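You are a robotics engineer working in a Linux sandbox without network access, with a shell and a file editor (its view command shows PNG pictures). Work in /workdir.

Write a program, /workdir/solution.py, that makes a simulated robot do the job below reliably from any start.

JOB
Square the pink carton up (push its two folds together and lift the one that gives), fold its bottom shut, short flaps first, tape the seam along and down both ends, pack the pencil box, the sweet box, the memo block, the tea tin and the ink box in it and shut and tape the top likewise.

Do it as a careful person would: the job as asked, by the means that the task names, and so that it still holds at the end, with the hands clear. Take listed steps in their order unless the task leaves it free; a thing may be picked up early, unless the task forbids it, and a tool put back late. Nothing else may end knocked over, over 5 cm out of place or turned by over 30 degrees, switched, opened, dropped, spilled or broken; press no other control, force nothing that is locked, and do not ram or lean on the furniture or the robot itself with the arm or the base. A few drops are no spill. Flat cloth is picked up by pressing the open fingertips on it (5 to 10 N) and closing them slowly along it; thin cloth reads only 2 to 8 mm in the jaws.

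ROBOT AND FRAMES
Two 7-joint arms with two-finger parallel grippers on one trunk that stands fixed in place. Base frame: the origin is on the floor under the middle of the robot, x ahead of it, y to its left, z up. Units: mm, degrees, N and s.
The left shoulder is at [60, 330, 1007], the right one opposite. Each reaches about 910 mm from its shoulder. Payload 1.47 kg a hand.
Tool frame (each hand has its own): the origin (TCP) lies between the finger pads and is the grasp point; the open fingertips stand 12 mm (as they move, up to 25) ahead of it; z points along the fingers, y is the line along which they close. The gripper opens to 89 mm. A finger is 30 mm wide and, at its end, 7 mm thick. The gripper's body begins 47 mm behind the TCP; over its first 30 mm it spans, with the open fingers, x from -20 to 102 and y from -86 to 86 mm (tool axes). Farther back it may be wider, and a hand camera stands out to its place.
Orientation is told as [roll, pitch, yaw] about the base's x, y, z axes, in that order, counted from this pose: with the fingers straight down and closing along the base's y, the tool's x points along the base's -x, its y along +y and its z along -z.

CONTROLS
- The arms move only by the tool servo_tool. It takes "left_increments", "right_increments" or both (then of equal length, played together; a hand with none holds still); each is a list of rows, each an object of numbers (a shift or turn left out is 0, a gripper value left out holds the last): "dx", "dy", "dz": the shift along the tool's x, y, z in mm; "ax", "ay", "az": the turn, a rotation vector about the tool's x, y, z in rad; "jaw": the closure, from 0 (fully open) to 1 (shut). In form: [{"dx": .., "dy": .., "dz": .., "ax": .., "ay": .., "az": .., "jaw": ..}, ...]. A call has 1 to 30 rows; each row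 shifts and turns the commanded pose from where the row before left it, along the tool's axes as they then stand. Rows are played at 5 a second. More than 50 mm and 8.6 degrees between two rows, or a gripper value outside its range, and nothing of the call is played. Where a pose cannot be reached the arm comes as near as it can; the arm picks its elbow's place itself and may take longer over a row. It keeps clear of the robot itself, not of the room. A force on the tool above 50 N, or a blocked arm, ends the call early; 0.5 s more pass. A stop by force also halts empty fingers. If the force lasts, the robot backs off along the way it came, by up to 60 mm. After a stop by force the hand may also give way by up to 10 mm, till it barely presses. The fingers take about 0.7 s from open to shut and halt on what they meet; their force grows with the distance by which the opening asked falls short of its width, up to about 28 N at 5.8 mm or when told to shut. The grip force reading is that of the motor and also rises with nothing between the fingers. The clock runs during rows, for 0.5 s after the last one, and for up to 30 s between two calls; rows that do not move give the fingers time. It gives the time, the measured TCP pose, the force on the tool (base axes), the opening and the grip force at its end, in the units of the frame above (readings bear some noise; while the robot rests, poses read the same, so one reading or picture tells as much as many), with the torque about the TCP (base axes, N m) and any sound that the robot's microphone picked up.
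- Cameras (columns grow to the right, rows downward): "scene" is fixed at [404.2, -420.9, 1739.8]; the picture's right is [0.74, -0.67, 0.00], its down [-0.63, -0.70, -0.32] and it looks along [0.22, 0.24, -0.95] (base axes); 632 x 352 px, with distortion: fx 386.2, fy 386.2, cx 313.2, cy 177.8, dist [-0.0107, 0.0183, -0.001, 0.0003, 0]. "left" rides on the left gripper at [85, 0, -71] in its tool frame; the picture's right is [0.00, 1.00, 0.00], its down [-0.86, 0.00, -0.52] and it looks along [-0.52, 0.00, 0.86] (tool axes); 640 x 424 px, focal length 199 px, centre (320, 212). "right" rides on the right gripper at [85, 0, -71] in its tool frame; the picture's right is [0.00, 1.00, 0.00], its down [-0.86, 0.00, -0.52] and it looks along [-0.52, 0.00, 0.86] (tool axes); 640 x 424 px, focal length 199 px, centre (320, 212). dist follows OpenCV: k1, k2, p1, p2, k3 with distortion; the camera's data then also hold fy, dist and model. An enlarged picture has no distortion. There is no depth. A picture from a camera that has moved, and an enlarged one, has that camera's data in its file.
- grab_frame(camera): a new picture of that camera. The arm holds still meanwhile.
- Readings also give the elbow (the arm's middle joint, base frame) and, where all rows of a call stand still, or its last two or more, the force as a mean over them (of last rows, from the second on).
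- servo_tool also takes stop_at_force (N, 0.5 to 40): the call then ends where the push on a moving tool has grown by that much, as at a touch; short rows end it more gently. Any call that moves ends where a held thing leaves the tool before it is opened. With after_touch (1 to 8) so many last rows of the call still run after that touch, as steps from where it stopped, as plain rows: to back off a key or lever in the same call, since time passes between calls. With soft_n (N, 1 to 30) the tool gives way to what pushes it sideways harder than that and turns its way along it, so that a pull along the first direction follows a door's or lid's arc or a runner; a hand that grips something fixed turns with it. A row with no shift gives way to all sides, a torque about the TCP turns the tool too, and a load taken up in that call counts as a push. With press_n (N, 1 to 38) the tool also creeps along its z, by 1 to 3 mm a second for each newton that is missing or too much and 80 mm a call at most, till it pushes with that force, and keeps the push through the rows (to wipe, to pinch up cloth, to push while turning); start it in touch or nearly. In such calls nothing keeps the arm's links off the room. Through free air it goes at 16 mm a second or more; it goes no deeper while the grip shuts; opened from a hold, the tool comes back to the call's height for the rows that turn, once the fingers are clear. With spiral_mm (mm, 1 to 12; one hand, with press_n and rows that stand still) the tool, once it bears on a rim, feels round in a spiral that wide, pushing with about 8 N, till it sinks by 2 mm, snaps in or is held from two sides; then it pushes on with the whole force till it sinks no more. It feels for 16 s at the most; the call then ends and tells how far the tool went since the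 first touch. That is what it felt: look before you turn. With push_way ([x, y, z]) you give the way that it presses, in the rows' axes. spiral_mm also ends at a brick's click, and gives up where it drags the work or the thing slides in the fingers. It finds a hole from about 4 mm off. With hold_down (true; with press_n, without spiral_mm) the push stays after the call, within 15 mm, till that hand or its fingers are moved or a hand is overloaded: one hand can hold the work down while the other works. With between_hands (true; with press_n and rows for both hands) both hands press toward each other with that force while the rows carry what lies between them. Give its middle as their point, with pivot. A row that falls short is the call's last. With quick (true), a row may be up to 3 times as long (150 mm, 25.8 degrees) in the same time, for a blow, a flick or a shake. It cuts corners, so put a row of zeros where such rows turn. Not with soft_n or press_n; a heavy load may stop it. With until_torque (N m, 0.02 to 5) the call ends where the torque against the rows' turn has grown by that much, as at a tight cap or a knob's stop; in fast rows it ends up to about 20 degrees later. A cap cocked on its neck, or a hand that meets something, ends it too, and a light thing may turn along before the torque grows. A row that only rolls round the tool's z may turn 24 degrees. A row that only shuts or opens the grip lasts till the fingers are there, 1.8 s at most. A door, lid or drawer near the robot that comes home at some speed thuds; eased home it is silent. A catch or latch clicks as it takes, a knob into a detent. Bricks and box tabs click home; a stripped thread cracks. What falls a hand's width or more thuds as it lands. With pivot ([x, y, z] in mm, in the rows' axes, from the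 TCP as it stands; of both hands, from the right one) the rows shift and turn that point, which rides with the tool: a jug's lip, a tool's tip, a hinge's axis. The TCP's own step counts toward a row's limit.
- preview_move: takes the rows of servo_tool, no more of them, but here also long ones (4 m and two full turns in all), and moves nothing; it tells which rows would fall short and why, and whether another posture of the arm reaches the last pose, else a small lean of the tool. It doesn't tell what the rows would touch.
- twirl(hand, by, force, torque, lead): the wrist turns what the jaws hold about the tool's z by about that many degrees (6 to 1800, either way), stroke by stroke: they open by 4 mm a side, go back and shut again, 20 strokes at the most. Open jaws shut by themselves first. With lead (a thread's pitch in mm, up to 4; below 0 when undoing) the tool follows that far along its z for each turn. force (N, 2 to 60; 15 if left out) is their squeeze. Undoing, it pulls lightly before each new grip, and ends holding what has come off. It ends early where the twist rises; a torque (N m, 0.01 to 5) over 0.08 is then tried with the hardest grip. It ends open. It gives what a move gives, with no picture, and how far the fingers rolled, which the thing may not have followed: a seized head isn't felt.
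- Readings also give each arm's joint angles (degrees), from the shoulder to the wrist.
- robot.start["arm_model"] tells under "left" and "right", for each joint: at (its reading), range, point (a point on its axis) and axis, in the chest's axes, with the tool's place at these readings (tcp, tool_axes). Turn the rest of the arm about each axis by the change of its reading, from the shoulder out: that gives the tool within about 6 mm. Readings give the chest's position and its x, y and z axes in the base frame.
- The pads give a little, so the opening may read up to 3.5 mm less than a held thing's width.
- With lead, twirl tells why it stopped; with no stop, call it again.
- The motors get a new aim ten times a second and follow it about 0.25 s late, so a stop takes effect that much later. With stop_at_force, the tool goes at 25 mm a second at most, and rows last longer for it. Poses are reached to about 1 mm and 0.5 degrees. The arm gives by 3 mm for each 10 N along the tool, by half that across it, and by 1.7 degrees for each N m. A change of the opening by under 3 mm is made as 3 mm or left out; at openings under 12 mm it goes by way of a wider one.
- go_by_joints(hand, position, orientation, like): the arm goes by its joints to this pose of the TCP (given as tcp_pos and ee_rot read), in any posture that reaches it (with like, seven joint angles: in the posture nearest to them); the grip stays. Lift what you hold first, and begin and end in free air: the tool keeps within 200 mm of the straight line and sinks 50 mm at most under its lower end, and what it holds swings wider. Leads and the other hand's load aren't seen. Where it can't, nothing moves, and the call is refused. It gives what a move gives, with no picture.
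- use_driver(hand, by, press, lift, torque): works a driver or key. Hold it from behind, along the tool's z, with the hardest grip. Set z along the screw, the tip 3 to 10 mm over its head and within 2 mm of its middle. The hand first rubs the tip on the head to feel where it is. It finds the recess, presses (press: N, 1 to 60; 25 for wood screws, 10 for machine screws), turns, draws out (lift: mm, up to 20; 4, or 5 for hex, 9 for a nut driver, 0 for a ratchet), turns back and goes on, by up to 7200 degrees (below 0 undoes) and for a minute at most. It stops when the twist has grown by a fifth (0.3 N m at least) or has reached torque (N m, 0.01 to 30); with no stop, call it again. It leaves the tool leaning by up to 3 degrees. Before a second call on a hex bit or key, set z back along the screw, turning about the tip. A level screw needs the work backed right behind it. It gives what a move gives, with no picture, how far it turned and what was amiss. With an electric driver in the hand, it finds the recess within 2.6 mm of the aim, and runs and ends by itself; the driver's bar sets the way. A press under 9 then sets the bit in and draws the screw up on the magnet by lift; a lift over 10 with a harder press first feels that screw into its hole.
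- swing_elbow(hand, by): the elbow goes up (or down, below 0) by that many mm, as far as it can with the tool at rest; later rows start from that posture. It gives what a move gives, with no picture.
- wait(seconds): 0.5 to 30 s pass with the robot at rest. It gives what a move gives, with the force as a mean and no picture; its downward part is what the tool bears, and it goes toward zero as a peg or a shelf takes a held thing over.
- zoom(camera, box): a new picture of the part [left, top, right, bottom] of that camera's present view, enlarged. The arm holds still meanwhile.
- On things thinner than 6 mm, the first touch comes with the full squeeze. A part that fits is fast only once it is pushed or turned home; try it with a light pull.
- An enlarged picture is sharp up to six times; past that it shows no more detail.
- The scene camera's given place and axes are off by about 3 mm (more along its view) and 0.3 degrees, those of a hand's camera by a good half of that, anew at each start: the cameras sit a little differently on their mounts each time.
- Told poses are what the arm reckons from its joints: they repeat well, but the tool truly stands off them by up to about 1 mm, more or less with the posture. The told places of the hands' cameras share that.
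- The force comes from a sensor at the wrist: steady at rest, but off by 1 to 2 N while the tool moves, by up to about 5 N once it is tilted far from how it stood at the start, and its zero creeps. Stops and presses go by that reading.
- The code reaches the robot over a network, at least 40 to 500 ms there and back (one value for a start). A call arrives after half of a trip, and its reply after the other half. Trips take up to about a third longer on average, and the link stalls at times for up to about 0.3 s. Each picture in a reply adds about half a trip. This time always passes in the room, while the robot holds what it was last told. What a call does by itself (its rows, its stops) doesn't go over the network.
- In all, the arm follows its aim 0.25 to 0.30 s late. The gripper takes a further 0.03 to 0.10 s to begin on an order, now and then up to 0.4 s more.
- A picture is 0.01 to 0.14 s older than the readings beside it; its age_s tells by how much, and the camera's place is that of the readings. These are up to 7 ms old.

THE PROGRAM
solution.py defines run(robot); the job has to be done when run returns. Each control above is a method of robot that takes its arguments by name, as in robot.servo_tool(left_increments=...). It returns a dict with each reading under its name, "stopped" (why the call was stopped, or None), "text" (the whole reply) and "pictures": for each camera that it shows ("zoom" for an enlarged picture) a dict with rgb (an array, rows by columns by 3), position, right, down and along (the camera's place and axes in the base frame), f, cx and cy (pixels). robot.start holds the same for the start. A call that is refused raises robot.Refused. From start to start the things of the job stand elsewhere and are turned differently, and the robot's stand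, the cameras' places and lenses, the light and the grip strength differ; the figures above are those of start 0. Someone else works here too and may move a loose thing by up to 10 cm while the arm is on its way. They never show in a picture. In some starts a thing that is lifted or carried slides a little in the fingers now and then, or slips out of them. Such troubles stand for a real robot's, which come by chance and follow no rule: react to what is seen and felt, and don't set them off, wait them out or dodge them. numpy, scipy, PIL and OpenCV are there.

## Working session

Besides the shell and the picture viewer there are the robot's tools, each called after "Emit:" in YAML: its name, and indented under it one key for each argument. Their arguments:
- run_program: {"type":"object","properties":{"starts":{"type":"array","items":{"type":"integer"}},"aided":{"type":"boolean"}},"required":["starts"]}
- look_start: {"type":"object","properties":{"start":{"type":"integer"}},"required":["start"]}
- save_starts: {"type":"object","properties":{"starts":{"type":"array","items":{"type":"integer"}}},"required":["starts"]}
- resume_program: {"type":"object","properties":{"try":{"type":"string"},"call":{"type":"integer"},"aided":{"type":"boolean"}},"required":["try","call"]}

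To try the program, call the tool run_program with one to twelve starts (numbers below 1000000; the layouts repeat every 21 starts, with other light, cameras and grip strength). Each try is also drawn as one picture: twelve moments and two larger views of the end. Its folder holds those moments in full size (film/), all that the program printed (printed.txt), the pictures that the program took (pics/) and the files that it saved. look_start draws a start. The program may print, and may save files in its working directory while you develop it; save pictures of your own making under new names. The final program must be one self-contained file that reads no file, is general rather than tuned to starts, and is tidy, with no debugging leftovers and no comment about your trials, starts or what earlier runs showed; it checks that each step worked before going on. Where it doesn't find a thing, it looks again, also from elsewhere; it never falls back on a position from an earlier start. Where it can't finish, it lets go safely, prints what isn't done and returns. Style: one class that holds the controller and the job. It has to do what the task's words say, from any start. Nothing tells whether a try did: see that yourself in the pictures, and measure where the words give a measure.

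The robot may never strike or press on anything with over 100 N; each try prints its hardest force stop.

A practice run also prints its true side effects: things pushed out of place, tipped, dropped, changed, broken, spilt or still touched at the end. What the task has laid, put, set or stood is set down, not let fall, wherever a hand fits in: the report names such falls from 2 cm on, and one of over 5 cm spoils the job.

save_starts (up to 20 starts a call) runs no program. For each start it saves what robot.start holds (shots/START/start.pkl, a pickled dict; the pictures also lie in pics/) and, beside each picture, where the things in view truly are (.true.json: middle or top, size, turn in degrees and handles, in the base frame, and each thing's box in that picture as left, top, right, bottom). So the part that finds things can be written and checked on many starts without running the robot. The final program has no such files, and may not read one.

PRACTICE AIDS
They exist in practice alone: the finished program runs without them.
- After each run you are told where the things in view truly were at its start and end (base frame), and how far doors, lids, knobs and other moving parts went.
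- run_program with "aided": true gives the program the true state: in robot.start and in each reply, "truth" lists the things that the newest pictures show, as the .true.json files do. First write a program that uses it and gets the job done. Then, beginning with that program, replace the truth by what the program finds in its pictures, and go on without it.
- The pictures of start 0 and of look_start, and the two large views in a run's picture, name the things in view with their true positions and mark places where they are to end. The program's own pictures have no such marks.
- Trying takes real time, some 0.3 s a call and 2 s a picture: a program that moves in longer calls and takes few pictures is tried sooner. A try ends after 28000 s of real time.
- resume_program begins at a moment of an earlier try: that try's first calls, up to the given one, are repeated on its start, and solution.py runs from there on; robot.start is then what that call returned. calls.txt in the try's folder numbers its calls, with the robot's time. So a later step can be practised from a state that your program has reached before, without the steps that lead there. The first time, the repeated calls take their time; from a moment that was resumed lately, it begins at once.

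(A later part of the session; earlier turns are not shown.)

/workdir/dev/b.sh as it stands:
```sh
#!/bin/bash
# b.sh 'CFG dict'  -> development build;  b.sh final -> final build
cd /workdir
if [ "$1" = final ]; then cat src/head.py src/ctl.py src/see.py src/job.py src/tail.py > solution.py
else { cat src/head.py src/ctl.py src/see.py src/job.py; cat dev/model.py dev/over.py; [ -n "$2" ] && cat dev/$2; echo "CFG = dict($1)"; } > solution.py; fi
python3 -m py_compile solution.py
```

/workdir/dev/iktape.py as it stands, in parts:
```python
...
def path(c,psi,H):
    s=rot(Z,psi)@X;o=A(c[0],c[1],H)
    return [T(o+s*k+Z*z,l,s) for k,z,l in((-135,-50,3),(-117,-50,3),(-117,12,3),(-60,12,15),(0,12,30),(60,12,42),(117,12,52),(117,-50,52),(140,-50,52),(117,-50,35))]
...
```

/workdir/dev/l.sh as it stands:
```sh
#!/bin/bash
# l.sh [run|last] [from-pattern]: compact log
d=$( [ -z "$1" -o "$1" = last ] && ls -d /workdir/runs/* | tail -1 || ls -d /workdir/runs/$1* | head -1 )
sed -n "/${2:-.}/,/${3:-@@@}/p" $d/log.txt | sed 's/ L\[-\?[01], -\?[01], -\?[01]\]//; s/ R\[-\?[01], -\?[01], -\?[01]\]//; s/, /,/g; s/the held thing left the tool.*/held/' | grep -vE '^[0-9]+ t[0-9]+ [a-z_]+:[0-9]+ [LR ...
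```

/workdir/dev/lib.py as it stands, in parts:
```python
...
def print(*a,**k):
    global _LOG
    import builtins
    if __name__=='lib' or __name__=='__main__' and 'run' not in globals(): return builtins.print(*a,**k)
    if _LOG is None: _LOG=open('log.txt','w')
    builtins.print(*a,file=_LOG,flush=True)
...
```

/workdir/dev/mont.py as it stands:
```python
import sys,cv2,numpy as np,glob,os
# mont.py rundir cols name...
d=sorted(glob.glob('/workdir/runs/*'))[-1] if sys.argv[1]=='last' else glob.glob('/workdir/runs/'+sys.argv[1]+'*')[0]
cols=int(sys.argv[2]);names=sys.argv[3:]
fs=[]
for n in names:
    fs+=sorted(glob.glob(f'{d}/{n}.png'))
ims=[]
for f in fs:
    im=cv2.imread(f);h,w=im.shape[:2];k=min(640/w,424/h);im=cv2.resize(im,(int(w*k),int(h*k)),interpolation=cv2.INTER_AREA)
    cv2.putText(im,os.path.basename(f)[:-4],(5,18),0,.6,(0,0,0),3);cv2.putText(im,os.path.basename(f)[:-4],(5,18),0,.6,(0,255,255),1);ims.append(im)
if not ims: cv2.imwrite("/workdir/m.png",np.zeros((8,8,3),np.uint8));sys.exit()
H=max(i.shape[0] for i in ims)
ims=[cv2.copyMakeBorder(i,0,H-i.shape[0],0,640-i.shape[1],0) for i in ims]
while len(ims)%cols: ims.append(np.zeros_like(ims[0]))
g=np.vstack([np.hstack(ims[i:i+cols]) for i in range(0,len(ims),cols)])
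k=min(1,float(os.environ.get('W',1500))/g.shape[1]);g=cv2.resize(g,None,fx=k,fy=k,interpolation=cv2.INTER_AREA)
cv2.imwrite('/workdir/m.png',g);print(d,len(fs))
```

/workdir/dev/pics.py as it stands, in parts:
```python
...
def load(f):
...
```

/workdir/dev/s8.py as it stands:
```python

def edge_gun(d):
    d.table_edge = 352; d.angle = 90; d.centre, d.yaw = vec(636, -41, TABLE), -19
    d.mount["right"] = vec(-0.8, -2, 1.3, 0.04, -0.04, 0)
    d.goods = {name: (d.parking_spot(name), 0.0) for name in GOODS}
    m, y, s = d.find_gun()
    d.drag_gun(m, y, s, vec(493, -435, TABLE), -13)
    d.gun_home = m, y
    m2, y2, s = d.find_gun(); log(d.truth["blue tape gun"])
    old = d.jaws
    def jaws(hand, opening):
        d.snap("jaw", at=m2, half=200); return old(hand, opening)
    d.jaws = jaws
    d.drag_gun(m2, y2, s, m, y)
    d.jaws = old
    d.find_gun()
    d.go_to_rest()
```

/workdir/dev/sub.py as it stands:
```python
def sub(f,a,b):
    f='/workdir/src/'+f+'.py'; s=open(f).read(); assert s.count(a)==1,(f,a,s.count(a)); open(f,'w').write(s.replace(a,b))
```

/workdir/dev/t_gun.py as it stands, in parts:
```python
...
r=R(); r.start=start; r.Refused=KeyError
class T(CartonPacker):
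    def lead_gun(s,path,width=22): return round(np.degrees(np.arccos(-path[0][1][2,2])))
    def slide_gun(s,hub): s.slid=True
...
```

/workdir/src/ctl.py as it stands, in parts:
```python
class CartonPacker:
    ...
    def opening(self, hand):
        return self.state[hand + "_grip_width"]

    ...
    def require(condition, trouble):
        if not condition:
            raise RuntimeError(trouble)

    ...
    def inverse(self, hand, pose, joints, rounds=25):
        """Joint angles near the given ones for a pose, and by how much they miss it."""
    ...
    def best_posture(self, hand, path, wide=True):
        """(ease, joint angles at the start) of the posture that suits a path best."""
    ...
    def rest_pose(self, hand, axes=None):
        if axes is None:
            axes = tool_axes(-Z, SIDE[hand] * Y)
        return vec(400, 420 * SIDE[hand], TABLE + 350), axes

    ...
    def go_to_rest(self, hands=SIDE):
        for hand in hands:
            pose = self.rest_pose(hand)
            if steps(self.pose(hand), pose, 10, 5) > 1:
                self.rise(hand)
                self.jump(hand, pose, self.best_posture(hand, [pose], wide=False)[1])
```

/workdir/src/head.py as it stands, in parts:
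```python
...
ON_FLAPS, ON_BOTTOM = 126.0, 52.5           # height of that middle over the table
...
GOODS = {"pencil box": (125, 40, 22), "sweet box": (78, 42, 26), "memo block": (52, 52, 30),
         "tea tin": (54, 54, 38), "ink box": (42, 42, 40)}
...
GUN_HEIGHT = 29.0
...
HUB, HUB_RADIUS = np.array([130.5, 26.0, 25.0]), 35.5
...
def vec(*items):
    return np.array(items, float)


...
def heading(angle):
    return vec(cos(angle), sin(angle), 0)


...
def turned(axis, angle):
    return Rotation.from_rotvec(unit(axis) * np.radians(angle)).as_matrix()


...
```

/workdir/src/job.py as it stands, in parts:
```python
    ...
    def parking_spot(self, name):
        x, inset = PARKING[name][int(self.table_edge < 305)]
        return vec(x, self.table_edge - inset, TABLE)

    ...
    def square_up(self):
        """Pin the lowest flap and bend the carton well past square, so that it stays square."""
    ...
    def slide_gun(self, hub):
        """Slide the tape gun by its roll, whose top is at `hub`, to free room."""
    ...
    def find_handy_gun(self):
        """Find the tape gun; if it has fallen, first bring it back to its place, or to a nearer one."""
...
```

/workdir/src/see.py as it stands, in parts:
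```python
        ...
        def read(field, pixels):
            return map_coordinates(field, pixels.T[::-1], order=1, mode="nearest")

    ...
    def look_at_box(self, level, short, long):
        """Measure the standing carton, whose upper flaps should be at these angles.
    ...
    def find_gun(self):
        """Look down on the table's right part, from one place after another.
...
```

Emit:
resume_program:
  try: "073_start1033"
  call: 324
  aided: true

```text
start 1033: the program ran to its end; ended at 755 s after 70 calls; force stops 0; side effects: parcel pencils broken; picture: runs/082_start1033/film.png
truly, at the start (base frame, mm): pink carton middle [612.0, -244.0, 742.0], turned -73.0 degrees; pencil box middle [815.0, 47.0, 751.0], turned 132.0 degrees; pink carton inside top [569.0, -257.0, 818.0], turned -73.0 degrees; sweet box middle [548.0, -63.0, 753.0], turned 64.0 degrees; memo block middle [565.0, 42.0, 755.0], turned -56.0 degrees; tea tin middle [656.0, -22.0, 759.0], turned 12.0 degrees; ink box middle [602.0, 139.0, 760.0], turned 81.0 degrees; pink carton left bottom flap middle [522.0, -239.0, 748.0], turned to 0.0 degrees (shut 90.0, open 0.0); pink carton front bottom flap middle [527.0, -269.0, 742.0], turned to 0.0 degrees (shut 90.0, open 0.0); pink carton left wall middle [603.0, -215.0, 748.0], turned to 2.0 degrees (shut 90.0, open 0.0); pink carton back bottom flap middle [570.0, -413.0, 751.0], turned to 0.0 degrees (shut 90.0, open 0.0); pink carton back wall middle [655.0, -387.0, 751.0], turned to 178.0 degrees (shut 90.0, open 0.0); pink carton left top flap middle [685.0, -191.0, 748.0], turned to 0.0 degrees (shut 90.0, open 0.0); pink carton front top flap middle [697.0, -218.0, 742.0], turned to 0.0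 degrees (shut 90.0, open 0.0)
truly, at the end (base frame, mm): pink carton middle [599.0, -107.0, 792.0], turned -179.0 degrees; pencil box middle [728.0, 305.0, 751.0], turned -180.0 degrees; pink carton inside top [597.0, -31.0, 748.0], turned -179.0 degrees; sweet box middle [547.0, 308.0, 753.0], turned 0.0 degrees; memo block middle [628.0, 307.0, 755.0], turned -90.0 degrees; tea tin middle [715.0, 222.0, 759.0], turned -9.0 degrees; ink box middle [560.0, 223.0, 760.0], turned 90.0 degrees; pink carton back top flap middle [601.0, 72.0, 872.0], turned to -41.7 degrees (shut 90.0, open 0.0); pink carton back wall middle [601.0, 46.0, 792.0], turned to 87.8 degrees (shut 90.0, open 0.0); pink carton back bottom flap middle [602.0, 8.0, 742.0], turned to 90.2 degrees (shut 90.0, open 0.0); pink carton left wall middle [707.0, -28.0, 792.0], turned to 92.2 degrees (shut 90.0, open 0.0); pink carton left bottom flap middle [669.0, -27.0, 746.0], turned to 89.9 degrees (shut 90.0, open 0.0); pink carton left top flap middle [707.0, -28.0, 877.0], turned to 0.0 degrees (shut 90.0, open 0.0); pink carton right bottom flap middle [531.0, -34.0, 746.0], turned to 89.9 degrees (shut 90.0, open 0.0); pink carton front bottom flap middle [598.0, -69.0, 742.0], turned to 90.2 degrees (shut 90.0, open 0.0); pink carton right wall middle [493.0, -33.0, 792.0], turned to 92.2 degrees (shut 90.0, open 0.0)
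truly, parts that move: pink carton left bottom flap turns from 90 (shut) to 0 (open) degrees: 0 at the start, 0 to 89.9 on the way, 89.9 at the end; pink carton front bottom flap turns from 90 (shut) to 0 (open) degrees: 0 at the start, 0 to 90.2 on the way, 90.2 at the end; pink carton left wall turns from 90 (shut) to 0 (open) degrees: 2 at the start, 2 to 92.2 on the way, 92.2 at the end; pink carton back bottom flap turns from 90 (shut) to 0 (open) degrees: 0 at the start, 0 to 90.2 on the way, 90.2 at the end; pink carton back wall turns from 90 (shut) to 0 (open) degrees: 178 at the start, 87.8 to 178 on the way, 87.8 at the end; pink carton left top flap turns from 90 (shut) to 0 (open) degrees: 0 at the start, 0 to 0 on the way, 0 at the end; pink carton front top flap turns from 90 (shut) to 0 (open) degrees: 0 at the start, 0 to 0 on the way, 0 at the end; pink carton back top flap turns from 90 (shut) to 0 (open) degrees: -41.7 at the start, -41.7 to -41.7 on the way, -41.7 at the end
40 40.0 0.1 0.0  | up 40.0 0.1 0.1  | ([727.0, 306.0, 751.0], [125.0, 40.0, 22.0], 0)
39.3 38.7 0.0 0.1  | up 38.7 0.1 -0.5  | ([727.0, 305.0, 751.0], [125.0, 40.0, 22.0], 0)
39 38.7 0.1 0.1  | up 38.7 0.0 -0.1  | ([727.0, 305.0, 751.0], [125.0, 40.0, 22.0], 0)
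38 38.1 0.0 0.0  | up 38.1 0.1 0.0  | ([727.0, 305.0, 751.0], [125.0, 40.0, 22.0], 0)
37 37.6 2.1 0.0  | up 37.6 2.5 -1.0  | ([727.0, 305.0, 771.0], [125.0, 40.0, 22.0], 0)
34 37.1 10.9 0.1  | up 37.1 11.1 -1.0  | ([728.0, 305.0, 771.0], [125.0, 40.0, 22.0], 0)
32 37.1 16.0 -0.2  | up 37.1 16.2 -0.9  | ([727.0, 305.0, 771.0], [125.0, 40.0, 22.0], 0)
30 36.5 25.7 1.4  | up 36.5 25.6 -0.9  | ([727.0, 305.0, 770.0], [125.0, 40.0, 22.0], 0)
28 36.5 22.5 -0.1  | up 36.5 22.3 -0.9  | ([728.0, 305.0, 770.0], [125.0, 40.0, 22.0], 0)
25 35.5 27.4 0.1  heard: crack | up 35.5 27.9 -0.6  | ([728.0, 305.0, 770.0], [125.0, 40.0, 22.0], 0)
0 35.5 27.8 0.3  | up 35.5 28.4 -0.7  | ([728.0, 305.0, 770.0], [125.0, 40.0, 22.0], 0)
39 39.7 0.1 0.0  | up 39.7 0.1 -0.2  | ([728.0, 305.0, 751.0], [125.0, 40.0, 22.0], 0)
38 38.4 0.1 0.0  | up 38.4 0.1 -0.5  | ([728.0, 305.0, 751.0], [125.0, 40.0, 22.0], 0)
37 37.1 0.0 0.0  | up 37.1 0.1 0.2  | ([728.0, 305.0, 751.0], [125.0, 40.0, 22.0], 0)
```

```bash
cd /workdir
python3 - <<'EOF'
import sys; sys.path.insert(0,'dev')
from sub import sub
sub('ctl','''    def lost(self, hand):
        return self.load[hand] is not None and self.opening(hand) < 12
''','''    def squeezes(self, hand):
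        return self.state[hand + "_finger_force"] > 2

    def lost(self, hand):
        if self.load[hand] in GOODS:
            return not self.squeezes(hand) and self.opening(hand) < self.size[self.load[hand]][1] - 3
        return self.load[hand] is not None and self.opening(hand) < 12
''')
sub('job','''        self.require(abs(self.jaws("left", 0) - size[1]) < 6, f"the {name} was missed")
''','''        self.require(self.jaws("left", size[1] - SQUEEZE) < size[1] + 6 and self.squeezes("left"),
                     f"the {name} was missed")
''')
sub('head','''PALE_GOODS = ("pencil box", "sweet box", "memo block")
''','''PALE_GOODS = ("pencil box", "sweet box", "memo block")
SQUEEZE = 4.5                               # the jaws aim so far under a good's width; more dents it
''')
sub('ctl','''        stretch = max(0, 42 - track[:, 3].min())
        return (min(room, 35) + min(wrist, 30) - 2 * stretch''','''        elbow = max(0, 42 - track[:, 3].min(), track[:, 3].max() - 162)
        return (min(room, 35) + min(wrist, 30) - 2 * elbow''')
EOF
cat > dev/t_sq.py <<'EOF'
import sys,pickle,numpy as np
def build(root):
    g={}; exec(''.join(open(f'{root}/{n}.py').read() for n in ('head','ctl','see','job')),g); return g
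for root in ('/workdir/dev/src_073','/workdir/src'):
    g=build(root); rng=np.random.default_rng(0); o=[]
    class Stop(Exception): pass
    class T(g['CartonPacker']):
        def prepare(s,hand,path,plain=False):
            e,j=s.best_posture(hand,[s.rest_pose(hand,path[0][1])]+path); o.append(f"{e:.0f}{[int(x) for x in j]}".replace(' ','')); raise Stop
    for k in range(14):
        class R: pass
        r=R(); r.start=pickle.load(open(f'/workdir/shots/{k}/start.pkl','rb')); r.Refused=KeyError
        d=T(r); d.centre=g['vec'](630+rng.normal()*3,-30+rng.normal()*6,740); d.yaw=-90+rng.normal()
        try: d.square_up()
        except Stop: pass
    print(*o)
EOF
python3 dev/t_sq.py; grep -n "lost(" src/*.py
```

```text
17[-137,109,129,167,-88,60,32] 18[-137,109,129,167,-87,60,32] 29[47,-70,-26,156,104,-44,-121] 29[55,-74,-28,157,99,-52,-117] 17[-137,110,128,167,-86,60,29] 29[53,-73,-27,157,100,-50,-118] 29[54,-73,-28,157,99,-51,-117] 18[-137,110,129,167,-87,60,32] 29[49,-71,-26,156,103,-45,-121] 17[-137,110,129,167,-87,60,32] 29[54,-73,-27,157,99,-51,-117] 18[-137,110,129,167,-87,60,32] 31[44,-68,-24,156,104,-42,-119] 32[45,-67,-24,157,103,-43,-117]
-7[-154,59,160,152,126,-26,-138] -8[-155,59,159,152,127,-26,-141] 12[47,-70,-26,156,104,-44,-121] 13[55,-74,-28,157,99,-52,-117] -9[-149,62,156,152,122,-29,-137] 13[53,-73,-27,157,100,-50,-118] 12[54,-73,-28,157,99,-51,-117] -8[-155,59,159,151,128,-25,-141] 12[49,-71,-26,156,103,-45,-121] -9[-155,59,159,151,129,-25,-143] 13[54,-73,-27,157,99,-51,-117] -8[-155,59,159,152,127,-26,-141] 15[44,-68,-24,156,104,-42,-119] 19[45,-67,-24,157,103,-43,-117]
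src/ctl.py:146:                self.require(not any(self.lost(hand) for hand in SIDE), "a held thing slipped out")
src/ctl.py:191:    def lost(self, hand):
src/job.py:95:        self.require(not self.lost("left"), "a held thing slipped out")
src/job.py:624:        self.require(not self.lost("right"), "a held thing slipped out")
src/job.py:850:        if self.lost(hand) and self.load[hand] in GOODS:
src/job.py:852:        if self.load[hand] is None or self.lost(hand):
```

```bash
cd /workdir; python3 - <<'EOF'
import sys; sys.path.insert(0,'dev')
from sub import sub
sub('ctl','''        elbow = max(0, 42 - track[:, 3].min(), track[:, 3].max() - 162)
        return (min(room, 35) + min(wrist, 30) - 2 * elbow''','''        stretch = max(0, 42 - track[:, 3].min())
        return (min(room, 35) + min(wrist, 30) - 2 * stretch''')
sub('ctl','''    def best_posture(self, hand, path, wide=True):''','''    def best_posture(self, hand, path, wide=True, hints=()):''')
sub('ctl','''        best, tried = (-np.inf, None), []
        for upper in uppers:
            for wrist in wrists:
                for roll in (-110, 0, 110):
                    joints, miss = self.inverse(hand, path[0], vec(*upper, *wrist, roll), 40)
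                    if miss > 1 or any(np.abs(joints - old).max() < 20 for old in tried):
                        continue
                    tried.append(joints)
                    ease = self.ease(hand, joints, path)
                    if ease > best[0]:
                        best = ease, joints
        return best
''','''        seeds = [(*upper, *wrist, roll) for upper, wrist, roll in product(uppers, wrists, (-110, 0, 110))]
        best, tried = (-np.inf, None), []
        for seed in (*hints, *seeds):
            joints, miss = self.inverse(hand, path[0], vec(*seed), 40)
            if miss > 1 or any(np.abs(joints - old).max() < 20 for old in tried):
                continue
            tried.append(joints)
            ease = self.ease(hand, joints, path)
            if ease > best[0]:
                best = ease, joints
        return best
''')
sub('ctl','''    def prepare(self, hand, path, plain=False):''','''    def prepare(self, hand, path, plain=False, hints=()):''')
sub('ctl','''[aside] + path, wide=not plain)''','''[aside] + path, not plain, hints)''')
sub('job','''        self.prepare("left", entry)
''','''        self.prepare("left", entry, hints=[REACHING_ACROSS])
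''')
sub('head','''TABLE = 740.0
''','''# Joint angles from which the left hand can point to the left while it reaches across the trunk.
REACHING_ACROSS = (50, -72, -26, 156, 102, -47, -119)
TABLE = 740.0
''')
EOF
python3 dev/t_sq.py | tail -1
cat >> dev/s8.py <<'EOF'

def caught(n, far_gun=False):
    """Pretend that the gun is caught at the n-th press; afterwards shove the gun to the edge."""
    def setup(d):
        d.table_edge = 352; d.angle = 90; d.centre, d.yaw = vec(636, -41, TABLE), -19
        d.mount["right"] = vec(-0.8, -2, 1.3, 0.04, -0.04, 0)
        d.goods = {name: (d.parking_spot(name), 0.0) for name in GOODS}
        if far_gun:
            m, y, s = d.find_gun()
            d.slide_gun(m + turned(Z, y) @ HUB + GUN_HEIGHT * Z)
            d.gun_home = m, y
            d.find_handy_gun(); d.go_to_rest()
        d.look_at_box(ON_FLAPS, 90, 53)
        old, todo = d.press_roller, list(n)
        def press(point, lean, normal, push, learn=True):
            f = old(point, lean, normal, push, learn); k = -(point - d.centre) @ heading(d.yaw)
            if todo and k >= todo[0][0] and point[2] <= todo[0][1]:
                todo.pop(0); raise RuntimeError("the tape gun is caught")
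            return f
        d.press_roller = press
    return setup
EOF
dev/b.sh '**{"from":7}, to=7, call=177, setup=caught([(103,999),(119,890)], True)' s8.py
```

```text
17[-137,109,129,167,-88,60,32] 18[-137,109,129,167,-87,60,32] 29[47,-70,-26,156,104,-44,-121] 29[55,-74,-28,157,99,-52,-117] 17[-137,110,128,167,-86,60,29] 29[53,-73,-27,157,100,-50,-118] 29[54,-73,-28,157,99,-51,-117] 18[-137,110,129,167,-87,60,32] 29[49,-71,-26,156,103,-45,-121] 17[-137,110,129,167,-87,60,32] 29[54,-73,-27,157,99,-51,-117] 18[-137,110,129,167,-87,60,32] 31[44,-68,-24,156,104,-42,-119] 32[45,-67,-24,157,103,-43,-117]Traceback (most recent call last):
  File "/workdir/dev/t_sq.py", line 14, in <module>
    try: d.square_up()
         ~~~~~~~~~~~^^
  File "<string>", line 1415, in square_up
TypeError: T.prepare() got an unexpected keyword argument 'hints'
```

Emit:
resume_program:
  try: "077_start1033"
  call: 177
  aided: true

```text
start 1033: the program ran to its end; ended at 779 s after 221 calls; force stops 0; side effects: none; picture: runs/083_start1033/film.png
truly, at the start (base frame, mm): pink carton middle [612.0, -244.0, 742.0], turned -73.0 degrees; pencil box middle [815.0, 47.0, 751.0], turned 132.0 degrees; pink carton inside top [569.0, -257.0, 818.0], turned -73.0 degrees; sweet box middle [548.0, -63.0, 753.0], turned 64.0 degrees; memo block middle [565.0, 42.0, 755.0], turned -56.0 degrees; tea tin middle [656.0, -22.0, 759.0], turned 12.0 degrees; ink box middle [602.0, 139.0, 760.0], turned 81.0 degrees; pink carton left bottom flap middle [522.0, -239.0, 748.0], turned to 0.0 degrees (shut 90.0, open 0.0); pink carton front bottom flap middle [527.0, -269.0, 742.0], turned to 0.0 degrees (shut 90.0, open 0.0); pink carton left wall middle [603.0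, -215.0, 748.0], turned to 2.0 degrees (shut 90.0, open 0.0); pink carton back bottom flap middle [570.0, -413.0, 751.0], turned to 0.0 degrees (shut 90.0, open 0.0); pink carton back wall middle [655.0, -387.0, 751.0], turned to 178.0 degrees (shut 90.0, open 0.0); pink carton left top flap middle [685.0, -191.0, 748.0], turned to 0.0 degrees (shut 90.0, open 0.0); pink carton front top flap middle [697.0, -218.0, 742.0], turned to 0.0 degrees (shut 90.0, open 0.0)
truly, at the end (base frame, mm): pink carton middle [626.0, -120.0, 866.0], turned -17.0 degrees; pencil box middle [726.0, 306.0, 751.0], turned 180.0 degrees; pink carton inside top [648.0, -46.0, 911.0], turned -17.0 degrees; sweet box middle [549.0, 306.0, 753.0], turned 0.0 degrees; memo block middle [628.0, 307.0, 755.0], turned -90.0 degrees; tea tin middle [715.0, 220.0, 759.0], turned -9.0 degrees; ink box middle [559.0, 221.0, 760.0], turned 90.0 degrees; pink carton back bottom flap middle [656.0, -8.0, 917.0], turned to 90.4 degrees (shut 90.0, open 0.0); pink carton front bottom flap middle [637.0, -83.0, 917.0], turned to 90.6 degrees (shut 90.0, open 0.0); pink carton left bottom flap middle [581.0, -25.0, 911.0], turned to 92.7 degrees (shut 90.0, open 0.0); pink carton back wall middle [667.0, 28.0, 866.0], turned to 88.9 degrees (shut 90.0, open 0.0); pink carton right bottom flap middle [712.0, -67.0, 909.0], turned to 96.4 degrees (shut 90.0, open 0.0); pink carton left wall middle [544.0, -15.0, 866.0], turned to 91.1 degrees (shut 90.0, open 0.0); pink carton right wall middle [749.0, -77.0, 866.0], turned to 91.1 degrees (shut 90.0, open 0.0); pink carton front top flap middle [626.0, -119.0, 778.0], turned to 1.1 degrees (shut 90.0, open 0.0); pink carton back top flap middle [667.0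, 28.0, 778.0], turned to -0.1 degrees (shut 90.0, open 0.0)
truly, parts that move: pink carton left bottom flap turns from 90 (shut) to 0 (open) degrees: 0 at the start, 0 to 93.6 on the way, 92.7 at the end; pink carton front bottom flap turns from 90 (shut) to 0 (open) degrees: 0 at the start, 0 to 90.6 on the way, 90.6 at the end; pink carton left wall turns from 90 (shut) to 0 (open) degrees: 2 at the start, 2 to 91.2 on the way, 91.1 at the end; pink carton back bottom flap turns from 90 (shut) to 0 (open) degrees: 0 at the start, 0 to 90.5 on the way, 90.4 at the end; pink carton back wall turns from 90 (shut) to 0 (open) degrees: 178 at the start, 88.8 to 178 on the way, 88.9 at the end; pink carton left top flap turns from 90 (shut) to 0 (open) degrees: 0 at the start, 0 to 0 on the way, 0 at the end; pink carton front top flap turns from 90 (shut) to 0 (open) degrees: 0 at the start, 0 to 1.3 on the way, 1.1 at the end; pink carton right bottom flap turns from 90 (shut) to 0 (open) degrees: 96.7 at the start, 96.4 to 96.8 on the way, 96.4 at the end
Attempt 1 to tape the bottom failed: the tape gun is caught
Attempt 2 to tape the bottom failed: the tape gun is caught
```

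```bash
cd /workdir; sed -i 's/def prepare(s,hand,path,plain=False):/def prepare(s,hand,path,plain=False,**k):/; s/\[s.rest_pose(hand,path\[0\]\[1\])\]+path)/[s.rest_pose(hand,path[0][1])]+path,**k)/' dev/t_sq.py; python3 dev/t_sq.py | tail -1; dev/l.sh 083 | grep -E "find_gun_r|back_off|heard|tape |OOR|!!|look_at" | head -50; grep -E "back_off|return_gun" runs/083*/joints.txt | sed 's/, /,/g' | awk '{print $1,$2,$4,$6}' | uniq -f2 | head -20; python3 dev/mont.py 083 3 $(cd runs/083*; ls *is_taped*.png | tail -3 | sed 's/.png//')
```

```text
30[49,-70,-26,157,101,-47,-117] 30[49,-70,-26,157,102,-47,-118] 29[50,-71,-27,156,102,-47,-120] 30[50,-71,-26,156,102,-47,-118] 29[50,-72,-27,156,103,-47,-121] 30[50,-71,-26,156,102,-47,-119] 29[50,-71,-26,156,102,-47,-119] 30[49,-70,-26,157,102,-47,-118] 29[50,-71,-27,156,102,-47,-120] 30[49,-71,-26,157,102,-47,-118] 30[50,-71,-26,156,102,-47,-119] 30[49,-70,-26,157,102,-47,-118] 30[49,-70,-26,157,101,-47,-117] 32[49,-69,-25,157,101,-47,-115]
  > v001_find_gun_r ([705,-653],-2,1) e[-2,0]0.0
  > v002_find_gun_r ([506,-472],-1,1) e[-2,1]-0.8
  > v003_find_gun_r ([704,-651],-1,1) e[-1,0]0.5
  > v006_look_at_box_r [637,-41] -20 [90,50,90,50] e[1,1]-1.7 B[l87 r97 f51 b51] T[l0 f-0 b1]  q0.83
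== STAGE 7 tape the bottom after call 206 centre [637,-41] yaw -20
  > v008_find_gun_r ([703,-651],-2,1) e[-2,0]0.4
233 t503 run_tape:1827 R L[-2,1,13] R[7,-2,-1] w62/22 | heard: rip
  !! Attempt 1 to tape the bottom failed: the tape gun is caught
263 t550 back_off:1984 L R[0,0,4] w75/22
264 t551 back_off:1984 L R[0,0,4] w75/22
265 t553 back_off:1984 L R[0,0,4] w75/22
266 t555 back_off:1984 R R[0,0,-3] w75/22
267 t556 back_off:1984 R R[0,0,-4] w75/22
268 t560 back_off:1984 R R[0,0,-4] w75/22 | heard: snap
  > v017_look_at_box_r [635,-44] -19 [90,82,90,82] e[-1,0]-0.1 B[l93 r96 f91 b90] T[l0 r-0 f1 b0]  q0.74
  > v020_look_at_box_r [636,-44] -19 [90,90,90,90] e[0,0]-0.3 B[l93 r96 f91 b90] T[l0 r-0 f1 b0]  q0.69
  > v021_is_taped_l tape True
  > v022_is_taped_r tape True
  > v023_is_taped_r tape False
  > v025_find_gun_r ([710,-650],-1,1) e[-2,0]0.7
323 t664 run_tape:1827 R L[-3,3,14] R[5,-2,0] w63/22 | heard: rip
  !! Attempt 2 to tape the bottom failed: the tape gun is caught
361 t716 back_off:1984 L R[0,0,-4] w75/22
362 t718 back_off:1984 L R[-1,0,-4] w75/22
363 t720 back_off:1984 L R[-1,0,-4] w75/22
364 t722 back_off:1984 R R[0,-1,-4] w75/22
365 t723 back_off:1984 R R[0,0,-4] w75/22
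366 t728 back_off:1984 R R[0,0,-4] w75/22 | heard: snap
  > v034_look_at_box_r [648,-46] -17 [90,90,90,90] e[-1,0]0.2 B[l93 r96 f91 b90] T[l0 r-0 f1 b-0]  q0.71
  > v037_look_at_box_r [647,-46] -17 [90,90,90,90] e[-1,0]-0.0 B[l93 r96 f91 b90] T[l0 r-0 f1 b-0]  q0.72
  > v038_is_taped_l tape True
  > v039_is_taped_r tape True
  > v040_is_taped_r tape True
263 back_off:1984 [12,-18,51,153,43,-29,101] [398,39,1064]
266 back_off:1984 [22,-24,19,135,41,18,107] [450,16,1137]
267 back_off:1984 [17,-26,20,127,35,27,113] [450,16,1197]
268 back_off:1984 [16,-15,-28,112,45,60,68] [572,-328,1198]
270 return_gun:1740 [-1,40,-24,95,64,28,-49] [714,-566,839]
271 return_gun:1740 [-17,53,-12,80,78,23,-87] [747,-652,796]
272 return_gun:1742 [-18,56,-11,78,80,22,-90] [748,-651,773]
274 return_gun:1746 [-9,38,-25,80,58,36,-63] [748,-649,977]
361 back_off:1984 [29,-8,35,155,42,-39,99] [397,33,1025]
364 back_off:1984 [42,-22,1,142,34,8,110] [446,7,1094]
365 back_off:1984 [37,-25,4,136,25,18,118] [445,8,1154]
366 back_off:1984 [44,-24,-50,119,34,49,72] [571,-330,1154]
368 return_gun:1740 [13,54,-49,91,93,42,-70] [723,-599,822]
369 return_gun:1740 [3,62,-45,80,102,41,-88] [744,-650,796]
370 return_gun:1742 [2,64,-44,79,104,41,-91] [744,-652,773]
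372 return_gun:1746 [8,48,-56,81,82,50,-71] [743,-651,975]
/workdir/runs/083_start1033 3
```

View /workdir/m.png

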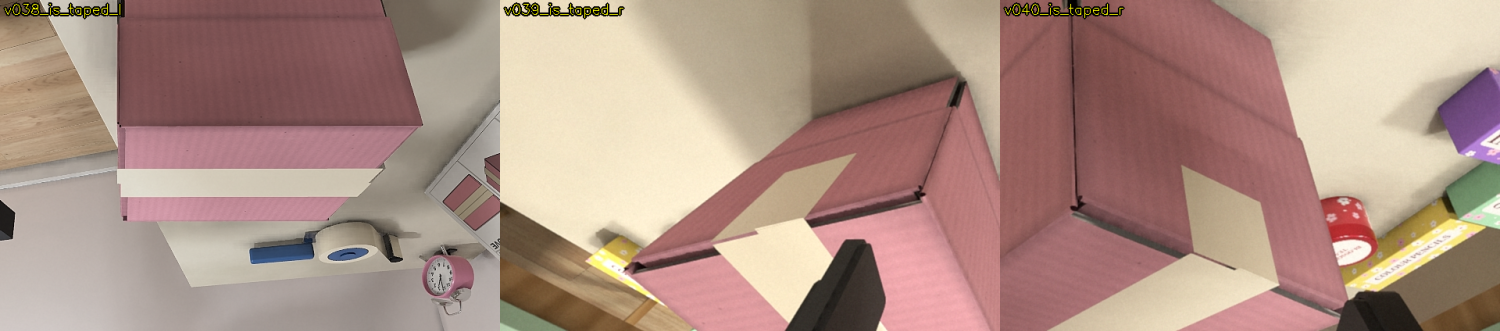

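```bash
cd /workdir && awk 'length>110' src/*.py | head; wc -l src/*.py; cat dev/b.sh; ls dev | head -80; ls | head -30
```

```text
   239 src/ctl.py
   214 src/head.py
   915 src/job.py
   666 src/see.py
     4 src/tail.py
  2038 total
#!/bin/bash
# b.sh 'CFG dict'  -> development build;  b.sh final -> final build
cd /workdir
if [ "$1" = final ]; then cat src/head.py src/ctl.py src/see.py src/job.py src/tail.py > solution.py
else { cat src/head.py src/ctl.py src/see.py src/job.py; cat dev/model.py dev/over.py; [ -n "$2" ] && cat dev/$2; echo "CFG = dict($1)"; } > solution.py; fi
python3 -m py_compile solution.py
b.sh
calf.npy
calf.py
calg.pkl
calg.py
calh.py
calstat.py
calv.py
col.py
cs.pkl
cs.py
e0.py
e1.py
e10.py
e11.py
e2.py
e3.py
e4.py
e5.py
e6.py
e7.py
e8.py
e9.py
f0.py
f1.py
fin.py
g0.py
g1.py
g2.py
g3.py
g4.py
g5.py
iktape.py
keep.pkl
l.sh
lay.py
lf.py
lib.py
log.sh
mk.py
mk.sh
model.py
mont.py
nop.py
off.py
over.py
pics.py
r1.py
r2.py
r3.py
r4.py
r5.py
r6.py
rect.py
rp.py
s1.py
s2.py
s3.py
s4.py
s5.py
s6.py
s7.py
s8.py
seeds.py
src_041
src_042
src_043
src_049
src_053
src_058
src_061
src_067
src_069
src_070
src_073
sub.py
sum.sh
sw.pkl
sw.py
t1.py
__pycache__
dev
g0.png
g1.png
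m.png
m1.png
m12.png
m13.png
m16.png
m2.png
m3.png
pics
runs
shots
solution.py
src
start0
```

```bash
cd /workdir && sed -n 1,210p src/job.py
```

```text
    # ------------------------------------------------------- handling the goods

    def grasp_pose(self, name, centre, grasp):
        """The left hand's pose with its fingers on the sides of a good that stands at `centre`."""
        way, tilt, offset, height = grasp
        point = (centre + way * (offset + 0.12 * tilt)
                 + Z * (max(4.0, height - 0.2 * abs(tilt)) + 16 * abs(sin(tilt))))
        return tip_at(point, leaning(way, tilt, way), opening=self.size[name][1])

    def pick_path(self, name, grasp):
        """From a look straight down on a good, by way of its grasp, to the lift."""
        centre = self.goods[name][0]
        position, axes = pose = self.grasp_pose(name, centre, grasp)
        beyond = (position + axes @ HAND_CAMERA - centre) @ grasp.way - 15
        return [(position + 120 * Z - beyond * grasp.way, axes), raised(pose, 50), pose,
                raised(pose, 50)]

    def grasp_ways(self, name, yaw):
        length, width, _ = self.size[name]
        period = 180 if length != width else 30 if name == "tea tin" else 90
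        return [heading(yaw + turn) for turn in range(0, 360, period)]

    def gap(self, points, but):
        """The least distance from points on the table to the other goods and the carton."""
        things = [(*self.goods[name], self.size[name][:2]) for name in self.goods
                  if name != but and name not in self.packed]
        if self.is_flat():
            things.append((self.centre + heading(self.yaw) * (LEFT_FOLD + RIGHT_FOLD) / 2,
                           self.yaw, (RIGHT_FOLD - LEFT_FOLD, 2 * (LONG_HINGE + FLAP))))
        else:
            things.append((self.centre, self.yaw, (2 * HALF_LONG, 2 * HALF_WIDE)))
        beyond = np.concatenate([np.abs((points - centre) @ turned(Z, yaw))[:, :2] - vec(*size) / 2
                                 for centre, yaw, size in things])
        return (np.linalg.norm(np.maximum(beyond, 0), axis=1) + np.minimum(beyond.max(axis=1), 0)).min()

    def room_for(self, name, centre, yaw, fingers=True):
        """The gap round a good at this place, and round the fingers that grip it there."""
        length, width, _ = self.size[name]
        points = [(x * length / 2, y * width / 2, 0) for x in np.linspace(-1, 1, 7) for y in (-1, 0, 1)]
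        if fingers:
            points += [(x, y * (width / 2 + 20), 0) for x in (-16, 0, 16) for y in (-1, 1)]
        return self.gap(centre + np.array(points) @ turned(Z, yaw).T, name)

    def finger_room(self, name, way):
        reach = self.size[name][1] / 2 + 20
        points = [way * x + np.cross(Z, way) * y for x in (-16, 0, 16) for y in (-reach, reach)]
        return self.gap(self.goods[name][0] + np.array(points), name)

    def clear_of_carton(self, path, splay=50):
        """Whether the hand keeps off the carton, whose flaps stand out so far, at these poses."""
        if self.is_flat():
            return True
        points = np.concatenate([position + HAND @ axes.T for position, axes in path])
        u, v, z = np.abs((points - self.centre) @ turned(Z, self.yaw)).T
        return not ((u < HALF_LONG + 8) & (v < np.clip(z - 18, 85, 85 + splay)) & (z < 180)).any()

    def choose_grasp(self, name, after, tilts, offset=0.0, height=None):
        """The left hand's easiest grasp of a good, given the poses `after` it; or None."""
        height = self.size[name][2] - 26 if height is None else height
        for tilt in tilts:
            options = []
            for way in self.grasp_ways(name, self.goods[name][1]):
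                grasp, room = Grasp(way, tilt, offset, height), self.finger_room(name, way)
                path = self.pick_path(name, grasp)
                if room > 1 and self.clear_of_carton(path):
                    ease = self.best_posture("left", path + after(grasp), wide=False)[0]
                    options.append((ease - 2 * max(0, 10 - room), grasp))
            ease, grasp = max(options, key=lambda option: option[0], default=(-np.inf, None))
            if ease > 20:
                return grasp
        return None

    def pick(self, name, grasp, after):
        """Look at a good from close by and, if it lies as expected, grip it."""
        expected, size, path = self.goods[name][0], self.size[name], self.pick_path(name, grasp)
        self.prepare("left", path + after(grasp), plain=True)
        self.move(left=path[0] + (OPEN,), step=45)
        self.settle("left")
        self.require(self.sight_good(name) or self.attempt > 2, f"the {name} is not seen")
        centre, yaw = self.goods[name]
        ways = self.grasp_ways(name, yaw)
        way = grasp.way if len(ways) > 4 else max(ways, key=lambda other: other @ grasp.way)
        self.require(np.linalg.norm(centre - expected) < 25 and way @ grasp.way > cos(15)
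                     and size == self.size[name], f"the {name} lies otherwise than thought")
        pose = self.grasp_pose(name, centre, grasp._replace(way=way))
        self.move(left=[raised(pose, 65) + (size[1] + 20,), raised(pose, 42)])
        self.require(not self.move(left=pose, step=5, touch=5), "the fingers met something")
        self.require(self.jaws("left", size[1] - SQUEEZE) < size[1] + 6 and self.squeezes("left"),
                     f"the {name} was missed")
        self.load["left"], self.grasp = name, grasp

    def lower(self, pose):
        """Lower the left hand's load to a pose; gives how far over that it met something."""
        touched = self.move(left=raised(pose, -10), step=4, touch=3)
        self.require(not self.lost("left"), "a held thing slipped out")
        self.require(touched, "a good found nothing to stand on")
        return self.pose("left")[0][2] - pose[0][2]

    def let_go(self, hand, opening):
        self.load[hand] = None
        self.jaws(hand, opening)

    def drag(self, hand, start, goal, opening):
        """Press the fingertips on a flat thing and slide it over the table, if it is felt there."""
        self.prepare(hand, [raised(start, 100), start, goal, raised(goal, 100)])
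        self.move(**{hand: [raised(start, 100) + (opening,), raised(start, 24)]}, step=45)
        self.settle(hand)
        if self.move(**{hand: raised(start, -10)}, step=3, touch=3):
            depth = self.pose(hand)[0][2] - start[0][2] - 2.5
            self.move(**{hand: [raised(start, depth), raised(goal, depth)]}, step=14, turn=3)
        self.move(**{hand: [raised(self.aim[hand], 15), raised(self.aim[hand], 100)]}, step=25)
        self.settle(hand)

    def free_shifts(self, name, toward):
        """The shifts that are open to a good; first those into free room and toward a point."""
        centre, yaw = self.goods[name]
        least = min(6, self.room_for(name, centre, yaw, False) - 1)

        def is_open(shift):
            x, y, _ = centre + shift
            return x > 530 and y < self.table_edge - 40 and all(
                self.room_for(name, centre + share * shift, yaw, False) > least
                for share in np.linspace(0.1, 1, 7))

        def cost(shift):
            end = centre + shift
            return np.linalg.norm(end - toward) + 200 * (self.room_for(name, end, yaw) < 6)

        shifts = [far * heading(angle) for angle in range(0, 360, 15) for far in (120, 60, 30)]
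        return sorted(filter(is_open, shifts), key=cost)

    def slide_good(self, name, toward):
        """Slide a good that cannot be gripped where it lies."""
        centre, yaw = self.goods[name]
        length, width, height = self.size[name]
        frame, shifts = turned(Z, yaw), self.free_shifts(name, toward)[:2]
        for rim, turn, shift, tilt, hand in product((width / 2, 6), (0, -50), shifts, (20, 42, 58), SIDE):
            limit = vec(length / 2 - rim, width / 2 - rim, 0)
            point = centre + frame @ np.clip((self.shoulder(hand) - centre) @ frame, -limit, limit)
            outward = heading(bearing(point - self.shoulder(hand)) + turn * SIDE[hand])
            start = tip_at(point + height * Z, leaning(outward, tilt, outward), -16)
            goal = start[0] + shift, start[1]
            path = [raised(start, 100), start, goal]
            if (self.clear_of_carton(path)
                    and self.best_posture(hand, path, wide=False)[0] > (10 if rim > 6 else -100)):
                return self.drag(hand, start, goal, 22 if rim > 6 else 0)
        raise RuntimeError(f"the {name} is out of reach")

    def parking_spot(self, name):
        x, inset = PARKING[name][int(self.table_edge < 305)]
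        return vec(x, self.table_edge - inset, TABLE)

    def free_spots(self, name, spots):
        return [spot for spot in spots if self.room_for(name, spot, 0) > 5]

    def spots_at_hand(self, name):
        """Spots beside the carton at which the left hand can grip a good from straight above."""
        spots = [vec(x, self.table_edge - inset, TABLE) for inset in (45, 130) for x in (640, 560, 710)]
        return [spot for spot in [self.parking_spot(name)] + spots if spot[0] < 760 and spot[1] > 170]

    def stand_at(self, spot, sag=15):
        """Stand the held good, which may hang lower by `sag`, on a spot along the table's left edge."""
        name, (position, axes) = self.load["left"], self.aim["left"]
        pose = self.grasp_pose(name, spot, self.grasp._replace(way=X))
        height = max(position[2] - pose[0][2], 60)
        self.move(left=[(vec(*position[:2], pose[0][2] + height), axes), raised(pose, height),
                        raised(pose, 44)], step=25)
        self.require(self.lower(pose) < sag, "something is in the way")
        self.let_go("left", self.size[name][1] + 20)
        self.goods[name] = spot, 0.0
        self.move(left=raised(pose, 100))

    def park(self, name, spots):
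        """Move a good to the first of some spots that is free and in reach, else slide it."""
        spots = [spot for spot in self.free_spots(name, spots)
                 if np.linalg.norm(spot - self.goods[name][0]) > 16]
        for spot in spots if self.attempt % 3 < 2 or self.is_flat() else []:
            def after(grasp):
                pose = self.grasp_pose(name, spot, grasp._replace(way=X))
                return [raised(pose, 60), pose]

            if grasp := self.choose_grasp(name, after, (0, 15, 28, 42, -20)):
                self.pick(name, grasp, after)
                return self.stand_at(spot)
        self.slide_good(name, spots[0] if spots and not self.is_flat() else vec(620, 190, TABLE))
        self.survey_goods()

    def clear_table(self):
        """Move the goods out of the way of the carton and the hands."""
        self.find_flat()
        self.survey_goods()
        tries = dict.fromkeys(GOODS, 0)
        by_the_way = [vec(x, y, TABLE) for y in (110, 40, 180) for x in (680, 580)]
        while waiting := [name for name in GOODS
                          if np.linalg.norm(self.goods[name][0] - self.parking_spot(name)) > 16]:
            name = min(waiting, key=lambda name: (
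                np.linalg.norm(self.goods[name][0] - self.shoulder("left")) + 100 * tries[name]
                + 400 * (self.room_for(name, self.parking_spot(name), 0) <= 5)))
            tries[name] += 1
            self.require(tries[name] < 7, f"the {name} could not be moved aside")
            self.park(name, [self.parking_spot(name)] + by_the_way)

    # ---------------------------------------------------------------- squaring

    def confirm_carton(self):
        """A last glance from above; fresh measurements overrule it if it objects time and again."""
        self.require(self.attempt > 3 or self.still_there(), "the carton is not where it was seen")

    def close_in(self, **ways):
        """Go the last stretch to the carton by feel, and make sure that nobody has moved it."""
```

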